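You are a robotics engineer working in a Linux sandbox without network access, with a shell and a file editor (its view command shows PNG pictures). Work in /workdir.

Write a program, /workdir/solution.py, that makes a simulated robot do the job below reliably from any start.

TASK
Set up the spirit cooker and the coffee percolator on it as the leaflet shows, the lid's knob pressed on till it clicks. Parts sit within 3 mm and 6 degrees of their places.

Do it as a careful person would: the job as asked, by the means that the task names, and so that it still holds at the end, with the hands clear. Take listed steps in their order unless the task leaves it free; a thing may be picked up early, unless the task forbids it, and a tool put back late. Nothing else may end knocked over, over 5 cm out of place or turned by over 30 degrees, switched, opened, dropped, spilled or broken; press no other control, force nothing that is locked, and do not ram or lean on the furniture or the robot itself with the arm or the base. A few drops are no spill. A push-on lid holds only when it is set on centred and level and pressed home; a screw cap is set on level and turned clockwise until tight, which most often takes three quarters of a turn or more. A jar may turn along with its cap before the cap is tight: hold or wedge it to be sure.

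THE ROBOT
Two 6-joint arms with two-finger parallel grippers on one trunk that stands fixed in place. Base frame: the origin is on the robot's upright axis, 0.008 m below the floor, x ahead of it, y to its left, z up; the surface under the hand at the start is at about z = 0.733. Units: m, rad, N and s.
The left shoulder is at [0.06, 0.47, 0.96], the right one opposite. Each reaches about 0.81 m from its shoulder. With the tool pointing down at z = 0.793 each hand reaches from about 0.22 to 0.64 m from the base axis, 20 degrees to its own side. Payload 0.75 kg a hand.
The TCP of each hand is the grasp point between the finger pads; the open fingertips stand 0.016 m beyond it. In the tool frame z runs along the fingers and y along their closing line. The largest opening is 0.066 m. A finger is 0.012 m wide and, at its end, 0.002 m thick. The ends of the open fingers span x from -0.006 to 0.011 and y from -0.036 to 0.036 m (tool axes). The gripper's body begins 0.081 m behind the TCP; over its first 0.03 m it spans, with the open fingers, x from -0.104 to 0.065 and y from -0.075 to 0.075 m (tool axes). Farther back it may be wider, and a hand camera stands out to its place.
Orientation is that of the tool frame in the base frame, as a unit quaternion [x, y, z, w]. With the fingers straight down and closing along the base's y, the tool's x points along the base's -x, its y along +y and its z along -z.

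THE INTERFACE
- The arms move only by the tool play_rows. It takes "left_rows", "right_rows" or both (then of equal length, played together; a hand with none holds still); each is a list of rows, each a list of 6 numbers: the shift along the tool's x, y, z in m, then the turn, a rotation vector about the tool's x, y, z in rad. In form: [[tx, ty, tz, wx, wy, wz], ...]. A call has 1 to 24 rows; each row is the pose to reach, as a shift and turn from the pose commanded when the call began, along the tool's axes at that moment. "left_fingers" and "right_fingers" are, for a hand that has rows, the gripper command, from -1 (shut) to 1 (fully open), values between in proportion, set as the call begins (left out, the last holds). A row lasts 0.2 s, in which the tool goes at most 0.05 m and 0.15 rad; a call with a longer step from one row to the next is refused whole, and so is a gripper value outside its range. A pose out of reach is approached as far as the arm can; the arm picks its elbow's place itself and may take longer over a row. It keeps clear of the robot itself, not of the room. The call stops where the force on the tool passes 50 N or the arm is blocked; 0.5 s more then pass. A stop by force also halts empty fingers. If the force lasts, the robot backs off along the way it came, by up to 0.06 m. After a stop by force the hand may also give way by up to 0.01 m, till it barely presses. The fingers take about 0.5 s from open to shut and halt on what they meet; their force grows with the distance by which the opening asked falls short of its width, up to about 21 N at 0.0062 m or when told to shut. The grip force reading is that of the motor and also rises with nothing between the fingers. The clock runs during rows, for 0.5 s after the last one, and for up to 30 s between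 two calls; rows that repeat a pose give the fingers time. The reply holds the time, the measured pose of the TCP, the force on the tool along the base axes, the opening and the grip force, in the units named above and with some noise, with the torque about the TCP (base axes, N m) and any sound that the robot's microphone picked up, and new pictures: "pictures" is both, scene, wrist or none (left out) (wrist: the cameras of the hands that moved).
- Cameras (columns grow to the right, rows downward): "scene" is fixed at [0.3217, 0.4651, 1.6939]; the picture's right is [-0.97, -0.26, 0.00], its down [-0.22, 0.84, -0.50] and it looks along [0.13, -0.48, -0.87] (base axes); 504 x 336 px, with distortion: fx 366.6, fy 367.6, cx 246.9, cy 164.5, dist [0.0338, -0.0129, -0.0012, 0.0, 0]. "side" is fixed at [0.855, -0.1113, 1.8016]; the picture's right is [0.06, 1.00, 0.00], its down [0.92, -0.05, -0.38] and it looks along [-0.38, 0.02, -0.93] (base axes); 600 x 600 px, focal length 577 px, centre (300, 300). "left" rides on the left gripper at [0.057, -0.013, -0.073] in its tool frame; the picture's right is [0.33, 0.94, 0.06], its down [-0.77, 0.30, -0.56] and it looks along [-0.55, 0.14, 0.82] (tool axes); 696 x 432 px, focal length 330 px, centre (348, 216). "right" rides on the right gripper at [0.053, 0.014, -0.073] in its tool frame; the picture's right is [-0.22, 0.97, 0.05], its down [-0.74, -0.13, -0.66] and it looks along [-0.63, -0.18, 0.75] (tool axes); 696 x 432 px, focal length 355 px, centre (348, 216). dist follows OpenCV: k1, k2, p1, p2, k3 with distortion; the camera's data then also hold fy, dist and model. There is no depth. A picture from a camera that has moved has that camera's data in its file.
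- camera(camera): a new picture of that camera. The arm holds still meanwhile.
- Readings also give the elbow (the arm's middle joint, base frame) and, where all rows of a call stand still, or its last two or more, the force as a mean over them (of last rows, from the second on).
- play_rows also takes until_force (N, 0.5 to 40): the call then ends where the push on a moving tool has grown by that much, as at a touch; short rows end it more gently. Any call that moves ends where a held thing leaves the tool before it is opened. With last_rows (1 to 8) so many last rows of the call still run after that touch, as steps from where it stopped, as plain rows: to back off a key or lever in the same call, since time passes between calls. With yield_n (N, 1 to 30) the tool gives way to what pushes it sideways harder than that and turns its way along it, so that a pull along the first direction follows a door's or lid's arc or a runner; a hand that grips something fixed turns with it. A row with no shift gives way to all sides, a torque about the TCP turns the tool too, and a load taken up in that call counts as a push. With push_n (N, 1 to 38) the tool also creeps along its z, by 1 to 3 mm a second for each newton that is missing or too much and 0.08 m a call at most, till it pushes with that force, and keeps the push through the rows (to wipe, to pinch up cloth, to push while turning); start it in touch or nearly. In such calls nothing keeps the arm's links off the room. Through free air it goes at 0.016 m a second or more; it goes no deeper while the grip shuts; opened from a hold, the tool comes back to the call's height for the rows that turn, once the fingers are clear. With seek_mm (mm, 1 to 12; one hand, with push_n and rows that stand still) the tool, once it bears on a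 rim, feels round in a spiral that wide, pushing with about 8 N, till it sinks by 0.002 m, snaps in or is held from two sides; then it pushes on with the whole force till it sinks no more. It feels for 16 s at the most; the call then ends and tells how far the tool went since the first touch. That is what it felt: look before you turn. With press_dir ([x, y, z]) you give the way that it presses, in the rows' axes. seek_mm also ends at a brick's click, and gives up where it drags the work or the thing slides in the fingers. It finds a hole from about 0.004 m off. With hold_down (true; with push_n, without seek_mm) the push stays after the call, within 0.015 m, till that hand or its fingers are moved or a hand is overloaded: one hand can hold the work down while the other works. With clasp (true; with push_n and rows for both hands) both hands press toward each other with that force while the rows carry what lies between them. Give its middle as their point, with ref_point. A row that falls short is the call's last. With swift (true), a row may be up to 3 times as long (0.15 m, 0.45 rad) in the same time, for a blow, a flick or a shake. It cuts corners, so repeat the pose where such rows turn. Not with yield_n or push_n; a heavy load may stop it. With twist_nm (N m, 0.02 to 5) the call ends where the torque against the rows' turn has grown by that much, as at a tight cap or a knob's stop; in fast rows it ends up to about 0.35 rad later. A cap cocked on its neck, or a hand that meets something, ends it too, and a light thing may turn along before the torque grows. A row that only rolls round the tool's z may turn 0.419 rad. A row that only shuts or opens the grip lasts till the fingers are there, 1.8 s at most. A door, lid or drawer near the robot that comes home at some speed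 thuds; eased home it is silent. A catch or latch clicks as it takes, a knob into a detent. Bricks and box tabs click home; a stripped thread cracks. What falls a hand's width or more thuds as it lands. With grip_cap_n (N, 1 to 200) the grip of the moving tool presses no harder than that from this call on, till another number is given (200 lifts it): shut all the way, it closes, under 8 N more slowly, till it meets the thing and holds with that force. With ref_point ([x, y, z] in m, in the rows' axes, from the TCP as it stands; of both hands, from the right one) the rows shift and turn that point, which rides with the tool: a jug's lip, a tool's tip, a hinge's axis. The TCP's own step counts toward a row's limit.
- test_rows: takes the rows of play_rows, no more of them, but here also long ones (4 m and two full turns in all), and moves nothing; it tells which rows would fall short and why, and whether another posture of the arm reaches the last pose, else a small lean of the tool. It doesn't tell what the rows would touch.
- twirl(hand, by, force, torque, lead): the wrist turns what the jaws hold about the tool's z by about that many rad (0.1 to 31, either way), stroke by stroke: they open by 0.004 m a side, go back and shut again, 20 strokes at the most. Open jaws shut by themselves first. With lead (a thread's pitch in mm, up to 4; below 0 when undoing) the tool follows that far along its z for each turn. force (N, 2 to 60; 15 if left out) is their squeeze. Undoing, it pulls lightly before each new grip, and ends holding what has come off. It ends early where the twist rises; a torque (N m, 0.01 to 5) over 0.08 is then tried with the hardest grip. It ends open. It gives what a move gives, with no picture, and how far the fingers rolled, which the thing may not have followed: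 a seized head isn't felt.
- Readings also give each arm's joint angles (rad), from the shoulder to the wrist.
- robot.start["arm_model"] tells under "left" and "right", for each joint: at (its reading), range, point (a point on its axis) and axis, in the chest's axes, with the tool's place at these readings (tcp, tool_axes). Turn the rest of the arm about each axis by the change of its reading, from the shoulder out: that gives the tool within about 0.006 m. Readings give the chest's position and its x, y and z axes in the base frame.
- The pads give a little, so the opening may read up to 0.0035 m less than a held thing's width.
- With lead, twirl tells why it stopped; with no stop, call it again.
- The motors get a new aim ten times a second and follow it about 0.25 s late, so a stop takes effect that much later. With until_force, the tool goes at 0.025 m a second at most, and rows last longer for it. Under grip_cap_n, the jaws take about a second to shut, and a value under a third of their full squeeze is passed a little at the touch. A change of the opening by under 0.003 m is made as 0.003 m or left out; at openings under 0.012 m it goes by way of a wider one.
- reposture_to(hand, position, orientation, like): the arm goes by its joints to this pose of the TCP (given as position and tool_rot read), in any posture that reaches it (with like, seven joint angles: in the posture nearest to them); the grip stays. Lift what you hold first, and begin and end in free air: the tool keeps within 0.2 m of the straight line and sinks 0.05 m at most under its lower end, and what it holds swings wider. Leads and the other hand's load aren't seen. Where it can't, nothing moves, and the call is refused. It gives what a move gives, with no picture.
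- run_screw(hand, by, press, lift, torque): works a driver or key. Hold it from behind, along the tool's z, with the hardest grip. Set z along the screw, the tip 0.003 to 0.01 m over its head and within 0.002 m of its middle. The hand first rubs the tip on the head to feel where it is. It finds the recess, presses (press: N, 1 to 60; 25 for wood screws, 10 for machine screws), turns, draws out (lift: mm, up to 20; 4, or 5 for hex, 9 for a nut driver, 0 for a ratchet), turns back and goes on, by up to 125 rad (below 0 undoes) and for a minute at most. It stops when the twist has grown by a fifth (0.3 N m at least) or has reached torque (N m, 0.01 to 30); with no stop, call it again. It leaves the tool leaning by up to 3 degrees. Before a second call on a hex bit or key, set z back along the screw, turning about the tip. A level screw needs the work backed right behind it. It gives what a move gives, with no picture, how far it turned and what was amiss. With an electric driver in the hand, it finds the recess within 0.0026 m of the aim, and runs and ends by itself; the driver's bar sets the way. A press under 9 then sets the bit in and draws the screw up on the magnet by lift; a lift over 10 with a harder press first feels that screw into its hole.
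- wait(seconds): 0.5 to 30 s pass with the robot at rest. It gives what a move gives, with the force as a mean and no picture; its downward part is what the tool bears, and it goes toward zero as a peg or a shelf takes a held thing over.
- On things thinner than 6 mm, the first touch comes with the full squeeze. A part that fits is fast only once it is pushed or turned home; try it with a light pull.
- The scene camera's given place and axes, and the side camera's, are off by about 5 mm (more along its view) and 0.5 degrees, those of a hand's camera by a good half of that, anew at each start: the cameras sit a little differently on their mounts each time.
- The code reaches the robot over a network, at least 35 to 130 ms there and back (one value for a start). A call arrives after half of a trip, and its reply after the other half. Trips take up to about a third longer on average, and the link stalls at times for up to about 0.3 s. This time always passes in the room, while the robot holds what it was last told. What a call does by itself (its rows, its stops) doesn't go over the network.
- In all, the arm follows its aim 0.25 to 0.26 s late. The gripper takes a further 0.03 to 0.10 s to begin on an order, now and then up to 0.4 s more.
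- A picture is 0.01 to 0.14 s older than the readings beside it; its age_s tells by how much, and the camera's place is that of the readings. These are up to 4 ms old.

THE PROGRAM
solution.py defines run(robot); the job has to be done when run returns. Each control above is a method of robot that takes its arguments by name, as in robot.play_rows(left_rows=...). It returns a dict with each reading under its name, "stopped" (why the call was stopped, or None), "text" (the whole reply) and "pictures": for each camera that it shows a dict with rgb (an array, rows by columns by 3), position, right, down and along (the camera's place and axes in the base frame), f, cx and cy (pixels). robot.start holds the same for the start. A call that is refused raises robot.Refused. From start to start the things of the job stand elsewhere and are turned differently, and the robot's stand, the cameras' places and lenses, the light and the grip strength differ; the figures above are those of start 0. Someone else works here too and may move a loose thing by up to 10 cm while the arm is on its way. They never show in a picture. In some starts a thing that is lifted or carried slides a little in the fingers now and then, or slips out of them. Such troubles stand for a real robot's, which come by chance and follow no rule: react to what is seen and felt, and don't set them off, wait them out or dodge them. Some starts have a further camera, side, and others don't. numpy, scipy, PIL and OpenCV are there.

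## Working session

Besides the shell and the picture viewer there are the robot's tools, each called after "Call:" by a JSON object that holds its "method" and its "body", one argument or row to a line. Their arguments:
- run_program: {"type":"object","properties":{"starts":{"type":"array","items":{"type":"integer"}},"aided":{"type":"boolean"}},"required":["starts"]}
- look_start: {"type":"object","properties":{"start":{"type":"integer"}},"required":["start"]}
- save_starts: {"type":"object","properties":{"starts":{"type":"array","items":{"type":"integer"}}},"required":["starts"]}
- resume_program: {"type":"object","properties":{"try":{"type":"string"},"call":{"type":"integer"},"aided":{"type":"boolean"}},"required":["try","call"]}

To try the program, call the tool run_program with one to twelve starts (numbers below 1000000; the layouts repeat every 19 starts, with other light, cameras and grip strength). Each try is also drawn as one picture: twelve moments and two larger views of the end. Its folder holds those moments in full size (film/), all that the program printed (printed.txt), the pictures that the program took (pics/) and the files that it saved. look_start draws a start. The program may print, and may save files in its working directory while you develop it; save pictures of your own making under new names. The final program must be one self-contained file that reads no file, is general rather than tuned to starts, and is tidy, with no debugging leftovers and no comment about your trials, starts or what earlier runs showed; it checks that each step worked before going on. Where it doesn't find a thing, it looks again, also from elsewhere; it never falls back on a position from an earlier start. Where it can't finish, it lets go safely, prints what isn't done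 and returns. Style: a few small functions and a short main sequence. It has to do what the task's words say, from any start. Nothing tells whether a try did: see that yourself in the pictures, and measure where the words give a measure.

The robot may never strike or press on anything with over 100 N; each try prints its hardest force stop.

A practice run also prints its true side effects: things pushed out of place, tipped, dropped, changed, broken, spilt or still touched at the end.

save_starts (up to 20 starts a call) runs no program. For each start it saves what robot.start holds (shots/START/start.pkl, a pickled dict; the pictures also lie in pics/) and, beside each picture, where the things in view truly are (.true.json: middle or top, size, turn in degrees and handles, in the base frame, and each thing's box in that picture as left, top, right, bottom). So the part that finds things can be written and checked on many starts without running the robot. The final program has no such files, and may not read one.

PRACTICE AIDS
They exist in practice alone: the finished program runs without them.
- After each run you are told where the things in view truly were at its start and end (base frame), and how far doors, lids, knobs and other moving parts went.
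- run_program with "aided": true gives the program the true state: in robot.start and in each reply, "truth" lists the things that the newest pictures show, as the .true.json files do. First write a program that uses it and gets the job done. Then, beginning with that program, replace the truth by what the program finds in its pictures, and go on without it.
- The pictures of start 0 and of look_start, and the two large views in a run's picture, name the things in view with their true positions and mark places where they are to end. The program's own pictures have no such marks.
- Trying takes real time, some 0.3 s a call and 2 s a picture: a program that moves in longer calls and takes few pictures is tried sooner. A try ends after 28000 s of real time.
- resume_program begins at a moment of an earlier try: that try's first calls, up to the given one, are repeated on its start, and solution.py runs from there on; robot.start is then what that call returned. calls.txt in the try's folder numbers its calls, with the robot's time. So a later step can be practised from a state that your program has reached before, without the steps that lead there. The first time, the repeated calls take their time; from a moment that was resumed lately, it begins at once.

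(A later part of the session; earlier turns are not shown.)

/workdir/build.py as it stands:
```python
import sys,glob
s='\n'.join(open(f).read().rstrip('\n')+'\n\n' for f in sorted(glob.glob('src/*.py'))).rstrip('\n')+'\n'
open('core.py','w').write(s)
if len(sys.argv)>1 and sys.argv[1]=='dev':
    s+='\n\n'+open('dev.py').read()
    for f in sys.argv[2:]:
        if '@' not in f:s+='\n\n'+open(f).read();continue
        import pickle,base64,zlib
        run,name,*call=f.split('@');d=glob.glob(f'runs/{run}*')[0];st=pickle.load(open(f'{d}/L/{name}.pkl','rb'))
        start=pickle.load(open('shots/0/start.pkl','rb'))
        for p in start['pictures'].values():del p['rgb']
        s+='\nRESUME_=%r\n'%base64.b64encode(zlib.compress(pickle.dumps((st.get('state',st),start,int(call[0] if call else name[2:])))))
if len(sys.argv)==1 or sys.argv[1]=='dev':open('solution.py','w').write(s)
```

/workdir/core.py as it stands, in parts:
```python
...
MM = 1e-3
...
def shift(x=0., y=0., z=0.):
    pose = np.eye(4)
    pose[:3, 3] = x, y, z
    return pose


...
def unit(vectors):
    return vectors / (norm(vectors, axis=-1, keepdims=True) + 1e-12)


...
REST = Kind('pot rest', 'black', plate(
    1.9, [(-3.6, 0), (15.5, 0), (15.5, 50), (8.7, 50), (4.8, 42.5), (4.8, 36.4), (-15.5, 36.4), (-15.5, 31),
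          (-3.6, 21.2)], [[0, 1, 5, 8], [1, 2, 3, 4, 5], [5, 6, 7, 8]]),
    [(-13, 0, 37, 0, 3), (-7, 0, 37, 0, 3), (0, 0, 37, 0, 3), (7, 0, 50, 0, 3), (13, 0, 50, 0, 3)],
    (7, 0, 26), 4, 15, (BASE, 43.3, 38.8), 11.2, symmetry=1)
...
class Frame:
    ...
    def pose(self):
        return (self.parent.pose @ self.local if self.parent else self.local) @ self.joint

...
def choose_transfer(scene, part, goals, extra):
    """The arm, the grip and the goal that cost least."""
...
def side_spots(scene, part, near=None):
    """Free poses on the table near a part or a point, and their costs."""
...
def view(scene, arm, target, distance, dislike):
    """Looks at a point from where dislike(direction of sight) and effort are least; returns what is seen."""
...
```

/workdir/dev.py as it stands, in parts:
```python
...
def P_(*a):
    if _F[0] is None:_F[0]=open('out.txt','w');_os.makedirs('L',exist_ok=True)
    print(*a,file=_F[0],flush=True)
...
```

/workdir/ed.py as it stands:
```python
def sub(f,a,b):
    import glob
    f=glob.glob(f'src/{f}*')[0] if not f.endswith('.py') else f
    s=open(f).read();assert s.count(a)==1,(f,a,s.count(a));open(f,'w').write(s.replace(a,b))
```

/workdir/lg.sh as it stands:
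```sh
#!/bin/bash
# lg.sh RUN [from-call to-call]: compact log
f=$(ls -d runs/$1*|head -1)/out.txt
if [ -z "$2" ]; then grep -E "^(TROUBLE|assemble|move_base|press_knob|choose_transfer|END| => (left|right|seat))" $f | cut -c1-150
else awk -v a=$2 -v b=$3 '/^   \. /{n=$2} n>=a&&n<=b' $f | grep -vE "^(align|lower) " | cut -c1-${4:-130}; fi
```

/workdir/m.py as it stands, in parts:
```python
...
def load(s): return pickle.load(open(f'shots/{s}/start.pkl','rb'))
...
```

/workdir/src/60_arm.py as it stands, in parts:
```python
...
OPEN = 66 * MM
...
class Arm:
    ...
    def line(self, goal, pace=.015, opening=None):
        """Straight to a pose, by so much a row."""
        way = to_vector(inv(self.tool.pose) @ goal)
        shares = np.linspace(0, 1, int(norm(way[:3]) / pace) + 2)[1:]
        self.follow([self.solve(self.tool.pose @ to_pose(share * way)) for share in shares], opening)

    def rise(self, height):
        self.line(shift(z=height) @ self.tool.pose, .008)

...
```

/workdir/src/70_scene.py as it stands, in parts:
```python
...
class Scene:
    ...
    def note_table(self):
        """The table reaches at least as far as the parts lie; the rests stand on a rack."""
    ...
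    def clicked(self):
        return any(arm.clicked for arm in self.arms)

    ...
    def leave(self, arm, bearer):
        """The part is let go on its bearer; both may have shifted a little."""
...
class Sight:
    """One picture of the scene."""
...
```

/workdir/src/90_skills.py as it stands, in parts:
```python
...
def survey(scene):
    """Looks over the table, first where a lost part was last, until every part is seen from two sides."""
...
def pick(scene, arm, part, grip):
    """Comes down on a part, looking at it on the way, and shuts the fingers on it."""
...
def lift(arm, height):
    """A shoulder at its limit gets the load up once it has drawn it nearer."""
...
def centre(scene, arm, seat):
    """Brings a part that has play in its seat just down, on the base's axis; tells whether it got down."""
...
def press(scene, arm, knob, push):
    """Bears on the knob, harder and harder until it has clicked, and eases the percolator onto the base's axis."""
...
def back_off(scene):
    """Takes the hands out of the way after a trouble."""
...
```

```bash
cd /workdir && python - <<'E'
from ed import sub
sub('90',"    unloaded = arm.force[2]\n","")
sub('90','''        force = arm.force[2] - unloaded
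        enough = scene.clicked() and force > 6
        if (enough and norm(aside) < .6 * MM) or force > 38 or norm(arm.force) > 45 or height < -.015:''','''        enough = scene.clicked() and arm.force[2] > 9
        if (enough and norm(aside) < .6 * MM) or arm.force[2] > 41 or norm(arm.force) > 46 or height < -.015:''')
E
cat > x_drop.py <<'E'
def _run(robot):
    sc=Scene(robot);survey(sc);sc.note_table();sc.station=sc.parts[0].pose[:2,3];Sight.search=lambda s,k:[]
    for i in (1,10,7,9,8,2,4):
        p=sc.parts[i]
        try:
            if not p.found:continue
            arm,grip,_=choose_transfer(sc,p,p.pose[None],0);pick(sc,arm,p,grip);lift(arm,.03);arm.rise(.035 if p.kind is REST else .025)
            g=side_spots(sc,p)[0][0];d=(g-p.pose)[:3,3]*[1,1,0]
            if i==2:arm.line(shift(*d)@arm.tool.pose)
            arm.line(shift(*unit(d)*.012)@arm.tool.pose,.006,opening=min(OPEN,arm.width+.012))
            sc.leave(arm,sc.table);arm.rise(.04);p.found=p.confirmed=False;P_('DROPPED',i,_S['looks'])
            for k in range(2):view(sc,arm,p.pose[:3,3],.33-.1*k,lambda ray:8*ray[:,2]+2*ray[:,k])
            P_('TRUTH',[(t['name'][-6:],t['centre'],t['tilt']) for t in _S['truth'] if t['name'].split()[-1]==p.kind.name.split()[-1]])
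        except Trouble as e:
            back_off(sc)
E
python build.py dev x_drop.py
```

```text
(no output)
```

Call:
{"method": "run_program", "body": {
  "starts": [1,4,6,9,13],
  "aided": true
}}

```text
start 1: the program ran to its end; ended at 277 s after 183 calls; force stops 0; side effects: brew rest1 was dropped, not set down; picture: runs/020_start1/film.png
truly, at the start (base frame, m): spirit cooker base middle [0.543, -0.134, 0.754], turned -56.0 degrees; brass spirit burner middle [0.316, -0.51, 0.75], turned -86.0 degrees; pot rest middle [0.285, 0.13, 0.762], turned 20.0 degrees; pot rest middle [0.31, 0.065, 0.762], turned 7.0 degrees; pot rest middle [0.296, 0.016, 0.762], turned -10.0 degrees; orange wind shield middle [0.525, -0.479, 0.762], turned -171.0 degrees; blue percolator pot middle [0.544, 0.165, 0.778], turned 58.0 degrees; percolator stem middle [0.35, -0.339, 0.773], turned 4.0 degrees; percolator basket middle [0.341, -0.086, 0.748], turned -49.0 degrees; percolator lid middle [0.445, -0.644, 0.747], turned -139.0 degrees; amber lid knob middle [0.477, -0.329, 0.74], turned -64.0 degrees
truly, at the end (base frame, m): spirit cooker base middle [0.543, -0.134, 0.754], turned -56.0 degrees; brass spirit burner middle [0.271, -0.506, 0.75], turned -86.0 degrees; pot rest middle [0.285, 0.13, 0.762], turned 20.0 degrees; pot rest middle [0.366, 0.099, 0.754], turned 7.0 degrees; pot rest middle [0.287, -0.023, 0.734], turned 3.0 degrees; orange wind shield middle [0.525, -0.479, 0.762], turned -171.0 degrees; blue percolator pot middle [0.544, 0.165, 0.778], turned 58.0 degrees; percolator stem middle [0.347, -0.34, 0.773], turned 4.0 degrees; percolator basket middle [0.29, -0.162, 0.748], turned -42.0 degrees; percolator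 lid middle [0.454, -0.637, 0.747], turned -139.0 degrees; amber lid knob middle [0.469, -0.336, 0.74], turned -63.0 degrees

start 4: the program ran to its end; ended at 287 s after 187 calls; force stops 0; side effects: brew rest0 was dropped, not set down; picture: runs/020_start4/film.png
truly, at the start (base frame, m): spirit cooker base middle [0.475, -0.078, 0.754], turned 54.0 degrees; brass spirit burner middle [0.311, -0.188, 0.75], turned 88.0 degrees; pot rest middle [0.356, 0.257, 0.762], turned 0.0 degrees; pot rest middle [0.353, 0.206, 0.762], turned -14.0 degrees; pot rest middle [0.346, 0.169, 0.762], turned -5.0 degrees; orange wind shield middle [0.543, -0.291, 0.762], turned 89.0 degrees; blue percolator pot middle [0.533, 0.106, 0.778], turned 9.0 degrees; percolator stem middle [0.337, -0.297, 0.773], turned -119.0 degrees; percolator basket middle [0.365, -0.39, 0.748], turned -73.0 degrees; percolator lid middle [0.417, -0.552, 0.747], turned -58.0 degrees; amber lid knob middle [0.322, -0.036, 0.74], turned 54.0 degrees
truly, at the end (base frame, m): spirit cooker base middle [0.475, -0.078, 0.754], turned 54.0 degrees; brass spirit burner middle [0.281, -0.218, 0.75], turned 88.0 degrees; pot rest middle [0.442, 0.201, 0.754], turned 0.0 degrees; pot rest middle [0.353, 0.206, 0.762], turned -14.0 degrees; pot rest middle [0.318, 0.182, 0.743], turned -6.0 degrees; orange wind shield middle [0.543, -0.291, 0.762], turned 89.0 degrees; blue percolator pot middle [0.533, 0.106, 0.778], turned 9.0 degrees; percolator stem middle [0.333, -0.298, 0.773], turned -119.0 degrees; percolator basket middle [0.37, -0.39, 0.748], turned -73.0 degrees; percolator lid middle [0.403, -0.55, 0.747], turned -58.0 degrees; amber lid knob middle [0.32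, -0.053, 0.74], turned 86.0 degrees

start 6: the program ran to its end; ended at 305 s after 205 calls; force stops 0; side effects: brew rest0 was dropped, not set down; picture: runs/020_start6/film.png
truly, at the start (base frame, m): spirit cooker base middle [0.494, 0.011, 0.742], turned 158.0 degrees; brass spirit burner middle [0.324, 0.116, 0.738], turned 142.0 degrees; pot rest middle [0.321, 0.29, 0.749], turned 13.0 degrees; pot rest middle [0.33, 0.219, 0.749], turned 17.0 degrees; pot rest middle [0.344, 0.174, 0.749], turned 4.0 degrees; orange wind shield middle [0.497, 0.299, 0.749], turned -160.0 degrees; blue percolator pot middle [0.588, -0.161, 0.764], turned 4.0 degrees; percolator stem middle [0.45, -0.226, 0.76], turned -63.0 degrees; percolator basket middle [0.55, -0.363, 0.736], turned 112.0 degrees; percolator lid middle [0.385, -0.439, 0.735], turned 75.0 degrees; amber lid knob middle [0.366, -0.042, 0.729], turned -65.0 degrees
truly, at the end (base frame, m): spirit cooker base middle [0.494, 0.011, 0.742], turned 158.0 degrees; brass spirit burner middle [0.163, 0.086, 0.066], turned 85.0 degrees; pot rest middle [0.442, 0.166, 0.742], turned 12.0 degrees; pot rest middle [0.33, 0.219, 0.749], turned 17.0 degrees; pot rest middle [0.28, 0.176, 0.729], turned 5.0 degrees; orange wind shield middle [0.497, 0.299, 0.749], turned -160.0 degrees; blue percolator pot middle [0.588, -0.161, 0.764], turned 4.0 degrees; percolator stem middle [0.449, -0.229, 0.76], turned -63.0 degrees; percolator basket middle [0.54, -0.363, 0.736], turned 112.0 degrees; percolator lid middle [0.382, -0.439, 0.735], turned 76.0 degrees; amber lid knob middle [0.324, -0.051, 0.731], turned -81.0 degrees

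start 9: the program ran to its end; ended at 337 s after 201 calls; force stops 0; side effects: brew rest0 was dropped, not set down; picture: runs/020_start9/film.png
truly, at the start (base frame, m): spirit cooker base middle [0.532, -0.119, 0.745], turned -94.0 degrees; brass spirit burner middle [0.388, -0.05, 0.741], turned 29.0 degrees; pot rest middle [0.424, 0.163, 0.753], turned 5.0 degrees; pot rest middle [0.413, 0.124, 0.753], turned 0.0 degrees; pot rest middle [0.423, 0.067, 0.753], turned -7.0 degrees; orange wind shield middle [0.597, 0.129, 0.753], turned 64.0 degrees; blue percolator pot middle [0.577, -0.374, 0.769], turned 108.0 degrees; percolator stem middle [0.405, -0.315, 0.765], turned -18.0 degrees; percolator basket middle [0.382, -0.461, 0.739], turned -58.0 degrees; percolator lid middle [0.534, -0.642, 0.737], turned 152.0 degrees; amber lid knob middle [0.369, -0.218, 0.731], turned -106.0 degrees
truly, at the end (base frame, m): spirit cooker base middle [0.532, -0.119, 0.745], turned -94.0 degrees; brass spirit burner middle [0.356, -0.07, 0.748], turned 16.0 degrees; pot rest middle [0.468, 0.095, 0.721], turned 5.0 degrees; pot rest middle [0.413, 0.124, 0.753], turned 0.0 degrees; pot rest middle [0.421, 0.069, 0.753], turned -7.0 degrees; orange wind shield middle [0.597, 0.129, 0.753], turned 64.0 degrees; blue percolator pot middle [0.577, -0.374, 0.769], turned 108.0 degrees; percolator stem middle [0.4, -0.318, 0.765], turned -18.0 degrees; percolator basket middle [0.371, -0.467, 0.739], turned -59.0 degrees; percolator lid middle [0.509, -0.64, 0.737], turned 151.0 degrees; amber lid knob middle [0.367, -0.219, 0.731], turned -106.0 degrees

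start 13: the program ran to its end; ended at 274 s after 179 calls; force stops 0; side effects: brew rest2 was dropped, not set down; picture: runs/020_start13/film.png
truly, at the start (base frame, m): spirit cooker base middle [0.617, -0.076, 0.748], turned -165.0 degrees; brass spirit burner middle [0.432, 0.071, 0.744], turned 127.0 degrees; pot rest middle [0.382, 0.336, 0.755], turned -10.0 degrees; pot rest middle [0.392, 0.295, 0.755], turned 0.0 degrees; pot rest middle [0.377, 0.249, 0.755], turned -6.0 degrees; orange wind shield middle [0.614, -0.288, 0.755], turned -149.0 degrees; blue percolator pot middle [0.561, 0.195, 0.77], turned 21.0 degrees; percolator stem middle [0.468, -0.111, 0.766], turned 97.0 degrees; percolator basket middle [0.399, -0.347, 0.742], turned 16.0 degrees; percolator lid middle [0.649, -0.457, 0.741], turned 88.0 degrees; amber lid knob middle [0.504, 0.05, 0.735], turned -84.0 degrees
truly, at the end (base frame, m): spirit cooker base middle [0.617, -0.076, 0.748], turned -165.0 degrees; brass spirit burner middle [0.438, 0.023, 0.75], turned 170.0 degrees; pot rest middle [0.473, 0.278, 0.748], turned -9.0 degrees; pot rest middle [0.392, 0.295, 0.755], turned 0.0 degrees; pot rest middle [0.362, 0.253, 0.737], turned -6.0 degrees; orange wind shield middle [0.614, -0.288, 0.755], turned -149.0 degrees; blue percolator pot middle [0.561, 0.195, 0.77], turned 21.0 degrees; percolator stem middle [0.464, -0.114, 0.766], turned 97.0 degrees; percolator basket middle [0.39, -0.349, 0.742], turned 16.0 degrees; percolator lid middle [0.641, -0.452, 0.741], turned 87.0 degrees; amber lid knob middle [0.465, 0.054, 0.735], turned -89.0 degrees
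```

```bash
cd /workdir && for d in runs/020*; do echo $d; grep -E "^(TRUTH|DROPPED|TROUBLE in pick)" $d/out.txt | tr -d "'[]() " | tr '\n' ' ' | sed 's/DROPPED/\n/g; s/TRUTH//g' | tr '\n' '|'; echo; done
```

```text
runs/020_start1
|110 burner,0.271,-0.506,0.75,0 |1014 dknob,0.469,-0.336,0.74,0 |718 rstem,0.347,-0.34,0.773,0 |922 orlid,0.454,-0.637,0.747,0 TROUBLEinpickthebasketisnotwhereitwas |229 trest,0.285,0.13,0.762,0,trest,0.366,0.099,0.754,0,trest,0.296,0.016,0.762,0 |434 trest,0.285,0.13,0.762,0,trest,0.366,0.099,0.754,0,trest,0.287,-0.023,0.734,99 
runs/020_start13
|18 burner,0.456,0.028,0.751,81 |1012 dknob,0.465,0.054,0.735,179 |716 rstem,0.464,-0.114,0.766,0 |920 orlid,0.641,-0.452,0.741,0 |824 basket,0.39,-0.349,0.742,0 |229 trest,0.473,0.278,0.748,0,trest,0.392,0.295,0.755,0,trest,0.377,0.249,0.755,0 |434 trest,0.473,0.278,0.748,0,trest,0.392,0.295,0.755,0,trest,0.362,0.253,0.737,83 
runs/020_start4
|19 burner,0.281,-0.218,0.75,0 |1013 dknob,0.32,-0.053,0.74,0 |717 rstem,0.333,-0.298,0.773,0 |921 orlid,0.403,-0.55,0.747,0 |825 basket,0.37,-0.39,0.748,0 |230 trest,0.442,0.201,0.754,0,trest,0.353,0.206,0.762,0,trest,0.346,0.169,0.762,0 |435 trest,0.442,0.201,0.754,0,trest,0.353,0.206,0.762,0,trest,0.318,0.182,0.743,83 
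runs/020_start6
|18 burner,0.163,0.086,0.066,0 |1012 dknob,0.324,-0.051,0.731,90 |716 rstem,0.449,-0.229,0.76,0 |920 orlid,0.382,-0.439,0.735,0 |824 basket,0.54,-0.363,0.736,0 |229 trest,0.442,0.166,0.742,0,trest,0.33,0.219,0.749,0,trest,0.344,0.174,0.749,0 |434 trest,0.442,0.166,0.742,0,trest,0.33,0.219,0.749,0,trest,0.28,0.176,0.729,69 
runs/020_start9
|112 burner,0.356,-0.07,0.748,81 |1016 dknob,0.367,-0.219,0.731,0 |720 rstem,0.4,-0.318,0.765,0 |924 orlid,0.509,-0.64,0.737,0 |828 basket,0.371,-0.467,0.739,0 |233 trest,0.468,0.095,0.721,90,trest,0.413,0.124,0.753,0,trest,0.423,0.067,0.753,0 |438 trest,0.468,0.095,0.721,90,trest,0.413,0.124,0.753,0,trest,0.421,0.069,0.753,0 
```

```bash
cd /workdir; python build.py dev && python -c "import solution"
```

```text
(no output)
```

Call:
{"method": "run_program", "body": {
  "starts": [31,32,33,34,35,36,37,38,39,40,41,42],
  "aided": true
}}

```text
start 31: the program ran to its end; ended at 855 s after 736 calls; force stops 0; side effects: none; picture: runs/021_start31/film.png
truly, at the start (base frame, m): spirit cooker base middle [0.562, 0.02, 0.756], turned 1.0 degrees; brass spirit burner middle [0.425, 0.038, 0.752], turned 62.0 degrees; pot rest middle [0.405, 0.363, 0.763], turned 6.0 degrees; pot rest middle [0.386, 0.325, 0.763], turned -15.0 degrees; pot rest middle [0.386, 0.243, 0.763], turned 1.0 degrees; orange wind shield middle [0.667, 0.246, 0.763], turned -147.0 degrees; blue percolator pot middle [0.521, -0.18, 0.779], turned 4.0 degrees; percolator stem middle [0.386, -0.162, 0.775], turned -164.0 degrees; percolator basket middle [0.315, -0.345, 0.75], turned 17.0 degrees; percolator lid middle [0.448, -0.33, 0.748], turned -84.0 degrees; amber lid knob middle [0.425, -0.054, 0.742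], turned 16.0 degrees
truly, at the end (base frame, m): spirit cooker base middle [0.374, -0.018, 0.756], turned -28.0 degrees; brass spirit burner middle [0.375, -0.019, 0.765], turned 46.0 degrees; pot rest middle [0.395, 0.021, 0.795], turned 62.0 degrees; pot rest middle [0.33, -0.019, 0.795], turned -178.0 degrees; pot rest middle [0.397, -0.055, 0.795], turned -58.0 degrees; orange wind shield middle [0.373, -0.018, 0.793], turned 143.0 degrees; blue percolator pot middle [0.379, -0.02, 0.855], turned -27.0 degrees; percolator stem middle [0.374, -0.017, 0.855], turned -134.0 degrees; percolator basket middle [0.374, -0.017, 0.879], turned -27.0 degrees; percolator lid middle [0.374, -0.018, 0.915], turned -57.0 degrees; amber lid knob middle [0.374, -0.018, 0.938], turned -132.0 degrees

start 32: the program ran to its end; ended at 917 s after 784 calls; force stops 0; side effects: none; picture: runs/021_start32/film.png
truly, at the start (base frame, m): spirit cooker base middle [0.617, -0.076, 0.748], turned -165.0 degrees; brass spirit burner middle [0.432, 0.071, 0.744], turned 126.0 degrees; pot rest middle [0.382, 0.336, 0.755], turned -10.0 degrees; pot rest middle [0.392, 0.295, 0.755], turned 0.0 degrees; pot rest middle [0.378, 0.249, 0.755], turned -6.0 degrees; orange wind shield middle [0.614, -0.288, 0.755], turned -149.0 degrees; blue percolator pot middle [0.561, 0.195, 0.77], turned 21.0 degrees; percolator stem middle [0.468, -0.111, 0.766], turned 97.0 degrees; percolator basket middle [0.399, -0.347, 0.742], turned 16.0 degrees; percolator lid middle [0.648, -0.457, 0.741], turned 88.0 degrees; amber lid knob middle [0.504, 0.049, 0.735], turned -84.0 degrees
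truly, at the end (base frame, m): spirit cooker base middle [0.405, -0.032, 0.748], turned -149.0 degrees; brass spirit burner middle [0.405, -0.032, 0.757], turned 83.0 degrees; pot rest middle [0.362, -0.032, 0.785], turned -179.0 degrees; pot rest middle [0.426, 0.006, 0.785], turned 61.0 degrees; pot rest middle [0.427, -0.068, 0.785], turned -59.0 degrees; orange wind shield middle [0.405, -0.032, 0.784], turned -142.0 degrees; blue percolator pot middle [0.411, -0.033, 0.844], turned -27.0 degrees; percolator stem middle [0.407, -0.032, 0.843], turned 97.0 degrees; percolator basket middle [0.407, -0.032, 0.866], turned -8.0 degrees; percolator lid middle [0.406, -0.03, 0.901], turned 136.0 degrees; amber lid knob middle [0.406, -0.03, 0.923], turned -89.0 degrees

start 33: the program ran to its end; ended at 874 s after 736 calls; force stops 0; side effects: none; picture: runs/021_start33/film.png
truly, at the start (base frame, m): spirit cooker base middle [0.546, -0.023, 0.75], turned 142.0 degrees; brass spirit burner middle [0.392, 0.148, 0.746], turned -174.0 degrees; pot rest middle [0.409, 0.354, 0.758], turned 6.0 degrees; pot rest middle [0.415, 0.305, 0.758], turned 2.0 degrees; pot rest middle [0.41, 0.264, 0.758], turned 7.0 degrees; orange wind shield middle [0.572, -0.229, 0.758], turned -115.0 degrees; blue percolator pot middle [0.366, -0.039, 0.773], turned -129.0 degrees; percolator stem middle [0.568, 0.224, 0.769], turned -36.0 degrees; percolator basket middle [0.581, -0.382, 0.744], turned -11.0 degrees; percolator lid middle [0.389, -0.185, 0.742], turned -104.0 degrees; amber lid knob middle [0.345, 0.088, 0.736], turned 7.0 degrees
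truly, at the end (base frame, m): spirit cooker base middle [0.37, -0.033, 0.75], turned 90.0 degrees; pot rest middle [0.393, 0.006, 0.789], turned 60.0 degrees; pot rest middle [0.326, -0.033, 0.789], turned 180.0 degrees; pot rest middle [0.393, -0.071, 0.789], turned -60.0 degrees; orange wind shield middle [0.37, -0.033, 0.787], turned -24.0 degrees; blue percolator pot middle [0.365, -0.035, 0.85], turned -150.0 degrees; percolator stem middle [0.371, -0.032, 0.85], turned -171.0 degrees; percolator basket middle [0.37, -0.032, 0.874], turned 36.0 degrees; percolator lid middle [0.371, -0.033, 0.91], turned -91.0 degrees; amber lid knob middle [0.371, -0.033, 0.933], turned 37.0 degrees

start 34: the program ran to its end; ended at 847 s after 712 calls; force stops 0; side effects: none; picture: runs/021_start34/film.png
truly, at the start (base frame, m): spirit cooker base middle [0.547, -0.019, 0.754], turned -101.0 degrees; brass spirit burner middle [0.347, -0.535, 0.75], turned 107.0 degrees; pot rest middle [0.314, 0.231, 0.761], turned 0.0 degrees; pot rest middle [0.317, 0.204, 0.761], turned -7.0 degrees; pot rest middle [0.327, 0.127, 0.761], turned 16.0 degrees; orange wind shield middle [0.488, 0.184, 0.761], turned 73.0 degrees; blue percolator pot middle [0.566, -0.273, 0.777], turned -55.0 degrees; percolator stem middle [0.358, -0.276, 0.772], turned -143.0 degrees; percolator basket middle [0.399, -0.064, 0.748], turned -93.0 degrees; percolator lid middle [0.459, -0.538, 0.746], turned -157.0 degrees; amber lid knob middle [0.398, 0.017, 0.74], turned 96.0 degrees
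truly, at the end (base frame, m): spirit cooker base middle [0.352, -0.031, 0.754], turned -150.0 degrees; brass spirit burner middle [0.351, -0.03, 0.763], turned 172.0 degrees; pot rest middle [0.373, -0.068, 0.792], turned -60.0 degrees; pot rest middle [0.308, -0.031, 0.792], turned 180.0 degrees; pot rest middle [0.374, 0.007, 0.792], turned 59.0 degrees; orange wind shield middle [0.351, -0.031, 0.79], turned 128.0 degrees; blue percolator pot middle [0.357, -0.034, 0.852], turned -29.0 degrees; percolator stem middle [0.352, -0.031, 0.852], turned -115.0 degrees; percolator basket middle [0.352, -0.031, 0.875], turned -60.0 degrees; percolator lid middle [0.352, -0.03, 0.911], turned -105.0 degrees; amber lid knob middle [0.352, -0.03, 0.933], turned 95.0 degrees
the base is not where it was

start 35: the program ran to its end; ended at 844 s after 759 calls; force stops 0; side effects: none; picture: runs/021_start35/film.png
truly, at the start (base frame, m): spirit cooker base middle [0.526, -0.016, 0.758], turned -82.0 degrees; brass spirit burner middle [0.418, 0.029, 0.754], turned -112.0 degrees; pot rest middle [0.34, 0.308, 0.765], turned 0.0 degrees; pot rest middle [0.365, 0.231, 0.765], turned 4.0 degrees; pot rest middle [0.35, 0.184, 0.765], turned 11.0 degrees; orange wind shield middle [0.61, -0.24, 0.765], turned -128.0 degrees; blue percolator pot middle [0.579, 0.244, 0.781], turned -7.0 degrees; percolator stem middle [0.356, -0.117, 0.776], turned -84.0 degrees; percolator basket middle [0.409, -0.212, 0.752], turned 98.0 degrees; percolator lid middle [0.444, -0.399, 0.75], turned 176.0 degrees; amber lid knob middle [0.473, -0.137, 0.744], turned 92.0 degrees
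truly, at the end (base frame, m): spirit cooker base middle [0.4, 0.008, 0.758], turned -106.0 degrees; brass spirit burner middle [0.401, 0.008, 0.767], turned -175.0 degrees; pot rest middle [0.367, -0.021, 0.796], turned -136.0 degrees; pot rest middle [0.389, 0.05, 0.796], turned 104.0 degrees; pot rest middle [0.442, -0.004, 0.796], turned -16.0 degrees; orange wind shield middle [0.399, 0.008, 0.794], turned -77.0 degrees; blue percolator pot middle [0.404, 0.01, 0.856], turned 14.0 degrees; percolator stem middle [0.4, 0.008, 0.856], turned -40.0 degrees; percolator basket middle [0.399, 0.008, 0.879], turned -112.0 degrees; percolator lid middle [0.398, 0.009, 0.915], turned 72.0 degrees; amber lid knob middle [0.398, 0.009, 0.938], turned 27.0 degrees

start 36: the program ran to its end; ended at 1143 s after 1027 calls; force stops 0; side effects: none; picture: runs/021_start36/film.png
truly, at the start (base frame, m): spirit cooker base middle [0.368, -0.137, 0.754], turned -87.0 degrees; brass spirit burner middle [0.419, 0.116, 0.751], turned -74.0 degrees; pot rest middle [0.318, 0.161, 0.762], turned 14.0 degrees; pot rest middle [0.325, 0.14, 0.762], turned 12.0 degrees; pot rest middle [0.337, 0.098, 0.762], turned -1.0 degrees; orange wind shield middle [0.597, -0.29, 0.762], turned -74.0 degrees; blue percolator pot middle [0.541, -0.032, 0.777], turned 178.0 degrees; percolator stem middle [0.422, -0.256, 0.772], turned 109.0 degrees; percolator basket middle [0.523, -0.47, 0.749], turned 37.0 degrees; percolator lid middle [0.325, -0.479, 0.747], turned 167.0 degrees; amber lid knob middle [0.602, -0.165, 0.741], turned 157.0 degrees
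truly, at the end (base frame, m): spirit cooker base middle [0.337, -0.053, 0.754], turned -30.0 degrees; brass spirit burner middle [0.338, -0.053, 0.764], turned -136.0 degrees; pot rest middle [0.296, -0.053, 0.791], turned 180.0 degrees; pot rest middle [0.358, -0.017, 0.791], turned 60.0 degrees; pot rest middle [0.358, -0.089, 0.791], turned -60.0 degrees; orange wind shield middle [0.338, -0.053, 0.79], turned -79.0 degrees; blue percolator pot middle [0.337, -0.048, 0.849], turned 90.0 degrees; percolator stem middle [0.337, -0.052, 0.849], turned 40.0 degrees; percolator basket middle [0.337, -0.052, 0.871], turned 154.0 degrees; percolator lid middle [0.338, -0.054, 0.905], turned -147.0 degrees; amber lid knob middle [0.338, -0.054, 0.927], turned -86.0 degrees
the pot does not sit right
the pot does not sit right
the wind shield does not sit right

start 37: the program ran to its end; ended at 964 s after 804 calls; force stops 0; side effects: none; picture: runs/021_start37/film.png
truly, at the start (base frame, m): spirit cooker base middle [0.494, -0.006, 0.759], turned -175.0 degrees; brass spirit burner middle [0.33, -0.04, 0.755], turned -81.0 degrees; pot rest middle [0.328, 0.242, 0.767], turned 3.0 degrees; pot rest middle [0.325, 0.221, 0.767], turned 4.0 degrees; pot rest middle [0.304, 0.143, 0.767], turned -20.0 degrees; orange wind shield middle [0.55, 0.198, 0.767], turned -69.0 degrees; blue percolator pot middle [0.564, -0.3, 0.782], turned 29.0 degrees; percolator stem middle [0.31, -0.15, 0.778], turned -164.0 degrees; percolator basket middle [0.3, -0.374, 0.753], turned 63.0 degrees; percolator lid middle [0.417, -0.472, 0.752], turned -28.0 degrees; amber lid knob middle [0.372, -0.256, 0.746], turned 116.0 degrees
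truly, at the end (base frame, m): spirit cooker base middle [0.325, -0.001, 0.759], turned 165.0 degrees; brass spirit burner middle [0.325, 0.0, 0.769], turned -80.0 degrees; pot rest middle [0.314, -0.043, 0.798], turned -104.0 degrees; pot rest middle [0.294, 0.03, 0.798], turned 136.0 degrees; pot rest middle [0.367, 0.011, 0.798], turned 15.0 degrees; orange wind shield middle [0.326, 0.0, 0.796], turned -80.0 degrees; blue percolator pot middle [0.33, 0.006, 0.858], turned 48.0 degrees; percolator stem middle [0.326, 0.001, 0.857], turned -147.0 degrees; percolator basket middle [0.326, 0.001, 0.881], turned 128.0 degrees; percolator lid middle [0.326, 0.0, 0.917], turned 45.0 degrees; amber lid knob middle [0.326, 0.0, 0.939], turned 127.0 degrees
the right arm was stopped: stopped in row 3 (right hand): the held thing left the tool; the commanded pose is now the measured one
the right arm was stopped: stopped in row 6 (right hand): the held thing left the tool; the commanded pose is now the measured one

start 38: the program ran to its end; ended at 881 s after 712 calls; force stops 0; side effects: none; picture: runs/021_start38/film.png
truly, at the start (base frame, m): spirit cooker base middle [0.6, -0.064, 0.759], turned -32.0 degrees; brass spirit burner middle [0.416, 0.038, 0.755], turned -22.0 degrees; pot rest middle [0.423, 0.244, 0.766], turned 9.0 degrees; pot rest middle [0.414, 0.199, 0.766], turned -1.0 degrees; pot rest middle [0.417, 0.148, 0.766], turned -7.0 degrees; orange wind shield middle [0.621, 0.243, 0.766], turned -41.0 degrees; blue percolator pot middle [0.458, -0.283, 0.782], turned 153.0 degrees; percolator stem middle [0.728, -0.421, 0.778], turned 7.0 degrees; percolator basket middle [0.388, -0.44, 0.753], turned 11.0 degrees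; percolator lid middle [0.517, -0.441, 0.751], turned -142.0 degrees; amber lid knob middle [0.418, -0.087, 0.745], turned -93.0 degrees
truly, at the end (base frame, m): spirit cooker base middle [0.429, 0.009, 0.759], turned -31.0 degrees; brass spirit burner middle [0.429, 0.009, 0.768], turned -4.0 degrees; pot rest middle [0.452, 0.048, 0.798], turned 59.0 degrees; pot rest middle [0.45, -0.03, 0.798], turned -61.0 degrees; pot rest middle [0.384, 0.011, 0.798], turned 178.0 degrees; orange wind shield middle [0.428, 0.009, 0.796], turned -69.0 degrees; blue percolator pot middle [0.434, 0.005, 0.859], turned -32.0 degrees; percolator stem middle [0.43, 0.008, 0.859], turned 68.0 degrees; percolator basket middle [0.43, 0.008, 0.883], turned -157.0 degrees; percolator lid middle [0.429, 0.008, 0.919], turned 126.0 degrees; amber lid knob middle [0.429, 0.008, 0.942], turned -144.0 degrees

start 39: the program ran to its end; ended at 842 s after 678 calls; force stops 0; side effects: none; picture: runs/021_start39/film.png
truly, at the start (base frame, m): spirit cooker base middle [0.543, -0.134, 0.754], turned -56.0 degrees; brass spirit burner middle [0.316, -0.51, 0.75], turned -86.0 degrees; pot rest middle [0.285, 0.13, 0.762], turned 20.0 degrees; pot rest middle [0.31, 0.065, 0.762], turned 7.0 degrees; pot rest middle [0.296, 0.016, 0.762], turned -10.0 degrees; orange wind shield middle [0.525, -0.479, 0.762], turned -171.0 degrees; blue percolator pot middle [0.544, 0.165, 0.778], turned 58.0 degrees; percolator stem middle [0.35, -0.339, 0.773], turned 4.0 degrees; percolator basket middle [0.342, -0.086, 0.748], turned -49.0 degrees; percolator lid middle [0.445, -0.644, 0.747], turned -139.0 degrees; amber lid knob middle [0.477, -0.329, 0.74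], turned -64.0 degrees
truly, at the end (base frame, m): spirit cooker base middle [0.393, -0.052, 0.754], turned -73.0 degrees; brass spirit burner middle [0.393, -0.052, 0.764], turned -4.0 degrees; pot rest middle [0.36, -0.021, 0.793], turned 137.0 degrees; pot rest middle [0.383, -0.095, 0.793], turned -104.0 degrees; pot rest middle [0.436, -0.039, 0.793], turned 17.0 degrees; orange wind shield middle [0.392, -0.052, 0.792], turned -125.0 degrees; blue percolator pot middle [0.398, -0.048, 0.855], turned 47.0 degrees; percolator stem middle [0.392, -0.053, 0.854], turned 20.0 degrees; percolator basket middle [0.393, -0.053, 0.878], turned -34.0 degrees; percolator lid middle [0.394, -0.053, 0.914], turned -76.0 degrees; amber lid knob middle [0.394, -0.053, 0.938], turned -35.0 degrees

start 40: the program ran to its end; ended at 1696 s after 764 calls; force stops 0; side effects: none; picture: runs/021_start40/film.png
truly, at the start (base frame, m): spirit cooker base middle [0.534, -0.02, 0.744], turned -159.0 degrees; brass spirit burner middle [0.435, 0.434, 0.74], turned -101.0 degrees; pot rest middle [0.32, 0.311, 0.751], turned 12.0 degrees; pot rest middle [0.331, 0.283, 0.751], turned 6.0 degrees; pot rest middle [0.322, 0.262, 0.751], turned 6.0 degrees; orange wind shield middle [0.51, 0.247, 0.751], turned -61.0 degrees; blue percolator pot middle [0.64, -0.208, 0.766], turned -105.0 degrees; percolator stem middle [0.485, -0.243, 0.762], turned -134.0 degrees; percolator basket middle [0.353, -0.041, 0.738], turned -127.0 degrees; percolator lid middle [0.684, -0.381, 0.737], turned 48.0 degrees; amber lid knob middle [0.364, 0.14, 0.73], turned 101.0 degrees
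truly, at the end (base frame, m): spirit cooker base middle [0.359, 0.001, 0.744], turned -179.0 degrees; brass spirit burner middle [0.422, 0.472, 0.746], turned -144.0 degrees; pot rest middle [0.32, 0.311, 0.751], turned 12.0 degrees; pot rest middle [0.331, 0.283, 0.751], turned 6.0 degrees; pot rest middle [0.322, 0.262, 0.751], turned 6.0 degrees; orange wind shield middle [0.51, 0.247, 0.751], turned -61.0 degrees; blue percolator pot middle [0.64, -0.208, 0.766], turned -105.0 degrees; percolator stem middle [0.485, -0.243, 0.762], turned -134.0 degrees; percolator basket middle [0.411, -0.159, 0.738], turned -131.0 degrees; percolator lid middle [0.684, -0.381, 0.737], turned 48.0 degrees; amber lid knob middle [0.364, 0.14, 0.73], turned 101.0 degrees
the left arm was stopped: stopped in row 3 (left hand): the held thing left the tool; the commanded pose is now the measured one
cannot make out: burner
cannot make out: burner
cannot make out: burner
cannot make out: burner
cannot make out: burner
cannot make out: burner
Not done: the burner is not in its place.
Not done: the pot rest is not in its place.
Not done: the pot rest is not in its place.
Not done: the pot rest is not in its place.
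Not done: the wind shield is not in its place.
Not done: the pot is not in its place.
Not done: the stem is not in its place.
Not done: the basket is not in its place.
Not done: the lid is not in its place.
Not done: the knob is not in its place.
Not done: the knob is not pressed on.

start 41: the program ran to its end; ended at 777 s after 668 calls; force stops 0; side effects: none; picture: runs/021_start41/film.png
truly, at the start (base frame, m): spirit cooker base middle [0.548, -0.121, 0.753], turned -4.0 degrees; brass spirit burner middle [0.397, -0.463, 0.749], turned 136.0 degrees; pot rest middle [0.287, 0.185, 0.76], turned -8.0 degrees; pot rest middle [0.287, 0.146, 0.76], turned -2.0 degrees; pot rest middle [0.288, 0.078, 0.76], turned 3.0 degrees; orange wind shield middle [0.564, -0.46, 0.76], turned -56.0 degrees; blue percolator pot middle [0.578, 0.114, 0.775], turned 35.0 degrees; percolator stem middle [0.326, -0.25, 0.771], turned 61.0 degrees; percolator basket middle [0.361, -0.071, 0.747], turned 37.0 degrees; percolator lid middle [0.476, -0.305, 0.746], turned -22.0 degrees; amber lid knob middle [0.276, 0.033, 0.739], turned 38.0 degrees
truly, at the end (base frame, m): spirit cooker base middle [0.353, -0.037, 0.753], turned -31.0 degrees; brass spirit burner middle [0.354, -0.036, 0.762], turned -164.0 degrees; pot rest middle [0.375, 0.0, 0.79], turned 60.0 degrees; pot rest middle [0.311, -0.036, 0.79], turned 180.0 degrees; pot rest middle [0.374, -0.074, 0.79], turned -60.0 degrees; orange wind shield middle [0.353, -0.036, 0.788], turned -83.0 degrees; blue percolator pot middle [0.359, -0.04, 0.849], turned -31.0 degrees; percolator stem middle [0.353, -0.038, 0.848], turned 81.0 degrees; percolator basket middle [0.352, -0.037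, 0.871], turned 128.0 degrees; percolator lid middle [0.354, -0.037, 0.906], turned 13.0 degrees; amber lid knob middle [0.354, -0.037, 0.928], turned 24.0 degrees
the pot is not where it was

start 42: the program ran to its end; ended at 753 s after 642 calls; force stops 0; side effects: none; picture: runs/021_start42/film.png
truly, at the start (base frame, m): spirit cooker base middle [0.475, -0.078, 0.754], turned 54.0 degrees; brass spirit burner middle [0.311, -0.188, 0.75], turned 88.0 degrees; pot rest middle [0.356, 0.257, 0.762], turned 0.0 degrees; pot rest middle [0.353, 0.206, 0.762], turned -14.0 degrees; pot rest middle [0.346, 0.169, 0.762], turned -5.0 degrees; orange wind shield middle [0.543, -0.291, 0.762], turned 89.0 degrees; blue percolator pot middle [0.533, 0.106, 0.778], turned 9.0 degrees; percolator stem middle [0.337, -0.297, 0.773], turned -119.0 degrees; percolator basket middle [0.365, -0.39, 0.748], turned -73.0 degrees; percolator lid middle [0.417, -0.552, 0.747], turned -58.0 degrees; amber lid knob middle [0.322, -0.036, 0.74], turned 54.0 degrees
truly, at the end (base frame, m): spirit cooker base middle [0.349, -0.012, 0.754], turned 61.0 degrees; brass spirit burner middle [0.349, -0.013, 0.764], turned 56.0 degrees; pot rest middle [0.31, 0.009, 0.793], turned 151.0 degrees; pot rest middle [0.387, 0.01, 0.793], turned 30.0 degrees; pot rest middle [0.349, -0.057, 0.793], turned -89.0 degrees; orange wind shield middle [0.349, -0.013, 0.791], turned -177.0 degrees; blue percolator pot middle [0.351, -0.007, 0.854], turned 62.0 degrees; percolator stem middle [0.348, -0.014, 0.854], turned -88.0 degrees; percolator basket middle [0.348, -0.014, 0.878], turned 77.0 degrees; percolator lid middle [0.349, -0.013, 0.914], turned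 13.0 degrees; amber lid knob middle [0.349, -0.013, 0.937], turned 55.0 degrees
```

```bash
cd /workdir; cp -r src old/src021; grep -c "snap" runs/021*/out.txt | tr '\n' ' ' | sed 's/runs.021_start//g;s/.out.txt//g'; echo; for r in 37 40; do grep -B5 "\. .*held thing" runs/021_start$r/out.txt | grep -E "^   \. |^place" | cut -c1-100; done;  for d in runs/021*; do echo -n "${d:14}: $(grep -E '^trim' -A1 $d/out.txt | grep choose_transfer | cut -d' ' -f2 | tr '\n' ' ') $(sed -n '/^press_knob/,$p' $d/out.txt | grep -c ^inspect); "; done; echo; grep -E "^(TROUBLE in assemble|assemble|set_aside)" runs/021_start36/out.txt | tr '\n' ';'
```

```text
31:1 32:1 33:1 34:1 35:1 36:1 37:1 38:1 39:1 40:0 41:1 42:1 
   . 42 114.2 r 4 [324.7, -38.1, 794.9] [0.0, 0.9, -6.3] w 48.3 S2.9
place right burner call 42
   . 43 116.0 r 3 [326.0, -37.0, 856.9] [-0.1, 0.7, -1.1] w 0.0 S0.5 stopped in row 3 (right hand): 
   . 82 170.6 r 4 [311.2, -57.0, 792.6] [-0.8, -0.3, -5.3] w 48.7 S2.5
place right burner call 82
   . 83 171.8 r 3 [311.0, -56.7, 832.1] [-0.4, -0.2, -5.1] w 48.7 S2.3
   . 84 174.2 r 7 [422.5, -142.0, 837.5] [3.8, 1.5, 0.0] w 0.0 S-0.3 stopped in row 6 (right hand): 
   . 103 162.7 l 4 [437.8, 431.6, 793.6] [-0.3, 0.3, -4.7] w 48.0 S1.7
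place left burner base call 103
   . 104 164.4 l 3 [437.1, 432.0, 863.2] [-0.2, -0.4, -0.4] w 0.0 S0.2 stopped in row 3 (left hand):
31: pot  1; 32:  3; 33:  1; 34:  1; 35: pot  1; 36: pot  1; 37: pot  2; 38:  2; 39:  1; 40:  0; 41:  1; 42:  1; 
assemble burner call 41;assemble pot rest call 89;assemble pot rest call 138;assemble pot rest call 210;assemble wind shield call 261;assemble pot call 325;assemble stem call 382;TROUBLE in assemble the pot does not sit right;set_aside stem call 502;assemble pot call 547;TROUBLE in assemble the pot does not sit right;set_aside pot call 640;assemble wind shield call 677;assemble pot call 736;assemble stem call 793;assemble basket call 855;assemble lid call 905;assemble knob call 947;
```

```bash
cd /workdir && ./lg.sh 021_start36 376 640 150 | grep -E "^(TROUBLE in assemble|assemble|set_aside|trim|pick|place|let_go|inspect)|look|shield5|pot6" | sed -E 's/ [0-9.]+s scale.*//; s/step\[[^]]*\]//; s/ d\[[^]]*\]//; s/ +/ /g' | awk '/look/{printf "\n"} {printf "%s;",$0}' | cut -c1-190 | head -34
```

```text
 look 55 right call 381; shield5 ok 0.83/728 0.3deg tilt 0/0; pot6 ok 0.86/1309 0.7deg tilt 0/0;
 look 56 left call 382; shield5 ok 0.74/835 0.1deg tilt 0/0; pot6 ok 0.78/1053 0.4deg tilt 0/0;trim pot call 382;assemble stem call 382;pick right stem call 382;
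 look 57 right call 387;
 look 58 right call 390;place right stem pot call 398;
 look 59 right call 401; shield5 ok 0.84/225 0.3deg tilt 0/0; pot6 ok 0.79/145 0.3deg tilt 0/0;
 look 60 left call 408; shield5 ok 0.84/316 0.2deg tilt 0/0; pot6 ok 0.87/665 0.2deg tilt 0/0;
 look 61 right call 409; shield5 ok 0.83/337 0.2deg tilt 0/0; pot6 ok 0.84/357 0.1deg tilt 0/0;let_go right pot call 439;
 look 62 right call 446; shield5 ok 0.77/317 0.1deg tilt 0/0; pot6 ok 0.84/1205 1.0deg tilt 0/0;
 look 63 left call 447; shield5 ok 0.86/314 0.1deg tilt 0/0; pot6 ok 0.82/804 MOVED 1.4deg tilt 0/0;trim pot call 447;pick right pot call 447;
 look 64 right call 453; shield5 ok 0.82/423 0.3deg tilt 0/0; pot6 ok 0.87/1623 0.3deg tilt 0/0;
 look 65 right call 457; shield5 ok 0.89/445 0.3deg tilt 0/0; pot6 ok 0.84/2012 0.1deg tilt 0/0;
 look 66 left call 469; shield5 ok 0.74/704 0.2deg tilt 0/0; pot6 ok 0.78/833 2.8deg tilt 1/0;
 look 67 right call 470; shield5 ok 0.79/478 0.2deg tilt 0/0; pot6 ok 0.81/1466 0.8deg tilt 0/0;let_go right base call 478;
 look 68 right call 485; shield5 ok 0.88/501 0.3deg tilt 0/0; pot6 ok 0.85/1841 1.0deg tilt 0/0;
 look 69 left call 486; shield5 ok 0.74/739 0.1deg tilt 0/0; pot6 ok 0.78/829 0.3deg tilt 0/0;inspect pot call 486;
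 look 70 left call 491; shield5 ok 0.87/646 0.2deg tilt 0/0; pot6 ok 0.80/1692 0.4deg tilt 0/0;
 look 71 right call 494; shield5 ok 0.70/977 0.3deg tilt 0/0; pot6 ok 0.75/1393 MOVED 1.0deg tilt 0/0;TROUBLE in assemble the pot does not sit right;set_aside stem call 502;pick right stem c
 look 72 right call 504; shield5 ok 0.76/370 0.2deg tilt 0/0; pot6 ok 0.83/1226 0.4deg tilt 0/0;
 look 73 right call 507; shield5 ok 0.69/330 0.1deg tilt 0/0; pot6 ok 0.86/1088 0.3deg tilt 0/0;place right stem call 533;
 look 74 right call 536;let_go right call 539;
 look 75 right call 547;assemble pot call 547;pick right pot call 547;
 look 76 right call 550; shield5 ok 0.74/370 MOVED 0.0deg tilt 0/4; pot6 ok 0.85/1460 0.4deg tilt 0/0;
 look 77 right call 553; shield5 ok 0.78/563 MOVED 1.2deg tilt 1/4; pot6 ok 0.85/2016 MOVED 0.3deg tilt 0/0;place right pot base call 574;
 look 78 right call 578; shield5 ok 0.76/490 0.6deg tilt 2/4; pot6 ok 0.81/1418 1.7deg tilt 0/0;
 look 79 left call 582; shield5 ok 0.66/884 MOVED 0.4deg tilt 2/4; pot6 ok 0.80/852 0.5deg tilt 1/0;
 look 80 right call 583; shield5 ok 0.79/556 MOVED 0.7deg tilt 2/4; pot6 ok 0.85/1441 0.1deg tilt 1/0;let_go right base call 600;
 look 81 right call 607; shield5 ok 0.77/519 0.4deg tilt 3/4; pot6 ok 0.84/1837 2.3deg tilt 1/0;
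 look 82 left call 608; shield5 ok 0.71/880 MOVED 1.3deg tilt 3/4; pot6 ok 0.81/838 0.4deg tilt 1/0;inspect pot call 608;
 look 83 left call 613; shield5 ok 0.87/918 2.1deg tilt 4/4; pot6 ok 0.78/1597 0.2deg tilt 1/0;
 look 84 right call 616; shield5 ok 0.68/1074 2.4deg tilt 4/4; pot6 ok 0.72/1363 0.4deg tilt 0/0;TROUBLE in assemble the pot does not sit right;inspect wind shield call 625;
 look 85 left call 629; shield5 ok 0.75/1247 MOVED 1.6deg tilt 3/4; pot6 ok 0.79/1354 0.1deg tilt 1/0;
 look 86 right call 632; shield5 ok 0.74/1100 MOVED 0.7deg tilt 4/4; pot6 ok 0.78/1222 0.2deg tilt 0/0;set_aside pot call 640;pick right pot call 640;
```

```bash
cd /workdir && python - <<'E'
import pickle,numpy as np
for n in list(range(55,86)):
    T={t['name'].split()[-1]:t for t in pickle.load(open(f'runs/021_start36/L/{n:03d}.pkl','rb'))['truth']}
    R=[t['tilt'] for t in pickle.load(open(f'runs/021_start36/L/{n:03d}.pkl','rb'))['truth'] if 'rest' in t['name']]
    if 'pot' in T and n in(55,56,61,62,63,65,66,68,71,72,73,76,81,84):
        t=T['pot'];a=np.radians(t['yaw']);print(n,((np.array(t['centre'][:2])-.0057*np.array([np.cos(a),np.sin(a)]))*1e3).round(1),t['centre'][2],t['yaw'],R,T['shield']['yaw'],T.get('base',{}).get('centre'),T.get('stem',{}).get('centre'))
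E
./lg.sh 021_start36 470 480 | grep -E "^   \. " | cut -c1-80
```

```text
55 [340.8 -48.7] 0.849 88.0 [0, 1, 0] -86.0 [0.34, -0.049, 0.754] [0.422, -0.256, 0.772]
56 [340.8 -48.7] 0.849 88.0 [0, 1, 0] -86.0 [0.34, -0.049, 0.754] [0.422, -0.256, 0.772]
61 [340.8 -48.7] 0.849 88.0 [0, 1, 0] -86.0 [0.34, -0.049, 0.754] [0.341, -0.049, 0.95]
62 [340.8 -48.7] 0.849 88.0 [1, 0, 0] -86.0 [0.34, -0.049, 0.754] [0.339, -0.048, 0.849]
63 [340.8 -48.7] 0.849 88.0 [1, 0, 0] -86.0 [0.34, -0.049, 0.754] [0.339, -0.048, 0.849]
65 [340.8 -48.7] 0.849 88.0 [1, 0, 0] -86.0 [0.34, -0.049, 0.754] [0.339, -0.048, 0.849]
66 [337.5 -51.7] 0.854 85.0 [0, 0, 0] -86.0 [0.34, -0.049, 0.754] [0.337, -0.051, 0.854]
68 [343.6 -49.7] 0.849 86.0 [1, 0, 0] -86.0 [0.34, -0.049, 0.754] [0.345, -0.05, 0.849]
71 [343.6 -49.7] 0.849 86.0 [1, 0, 0] -86.0 [0.34, -0.049, 0.754] [0.345, -0.05, 0.849]
72 [343.6 -49.7] 0.849 86.0 [1, 0, 0] -86.0 [0.34, -0.049, 0.754] [0.345, -0.05, 0.849]
73 [343.6 -49.7] 0.849 86.0 [1, 0, 0] -86.0 [0.34, -0.049, 0.754] [0.345, -0.05, 0.849]
76 [343.5 -50.7] 0.849 85.0 [0, 0, 0] -89.0 [0.34, -0.05, 0.754] [0.474, -0.222, 0.772]
81 [337.3 -46.7] 0.849 93.0 [5, 2, 0] -89.0 [0.34, -0.051, 0.754] [0.474, -0.222, 0.772]
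84 [337.3 -46.7] 0.849 93.0 [5, 2, 0] -89.0 [0.34, -0.051, 0.754] [0.474, -0.222, 0.772]
   . 471 557.0 r 1 [302.9, -23.4, 901.6] [-3.5, -3.6, -3.0] w 1.6 S1.6
   . 472 557.9 r 1 [303.7, -22.4, 901.3] [0.5, 0.5, -0.5] w 1.6 S0.2
   . 473 558.6 r 1 [303.2, -23.2, 902.0] [-3.5, -5.9, -2.5] w 1.6 S1.5
   . 474 559.4 r 1 [303.2, -23.2, 902.4] [-1.5, -0.4, 0.3] w 1.6 S0.1
   . 475 560.2 r 1 [303.7, -22.4, 902.5] [-0.5, 0.3, 0.2] w 1.6 S0.0
   . 476 560.9 r 1 [303.8, -22.7, 899.7] [-3.4, -3.5, -0.9] w 1.6 S0.7
   . 477 561.7 r 1 [303.7, -23.0, 899.2] [-2.7, -4.9, -1.5] w 1.6 S0.9
   . 478 562.5 r 1 [303.5, -23.3, 896.1] [-1.4, -2.3, -0.2] w 1.6 S0.3
   . 479 564.0 r 4 [303.4, -23.3, 896.0] [-1.9, -2.3, 1.7] w 23.6 S-0.5
   . 480 564.8 r 1 [302.7, -24.3, 897.9] [-1.2, -2.4, -2.8] w 23.6 S1.4
```

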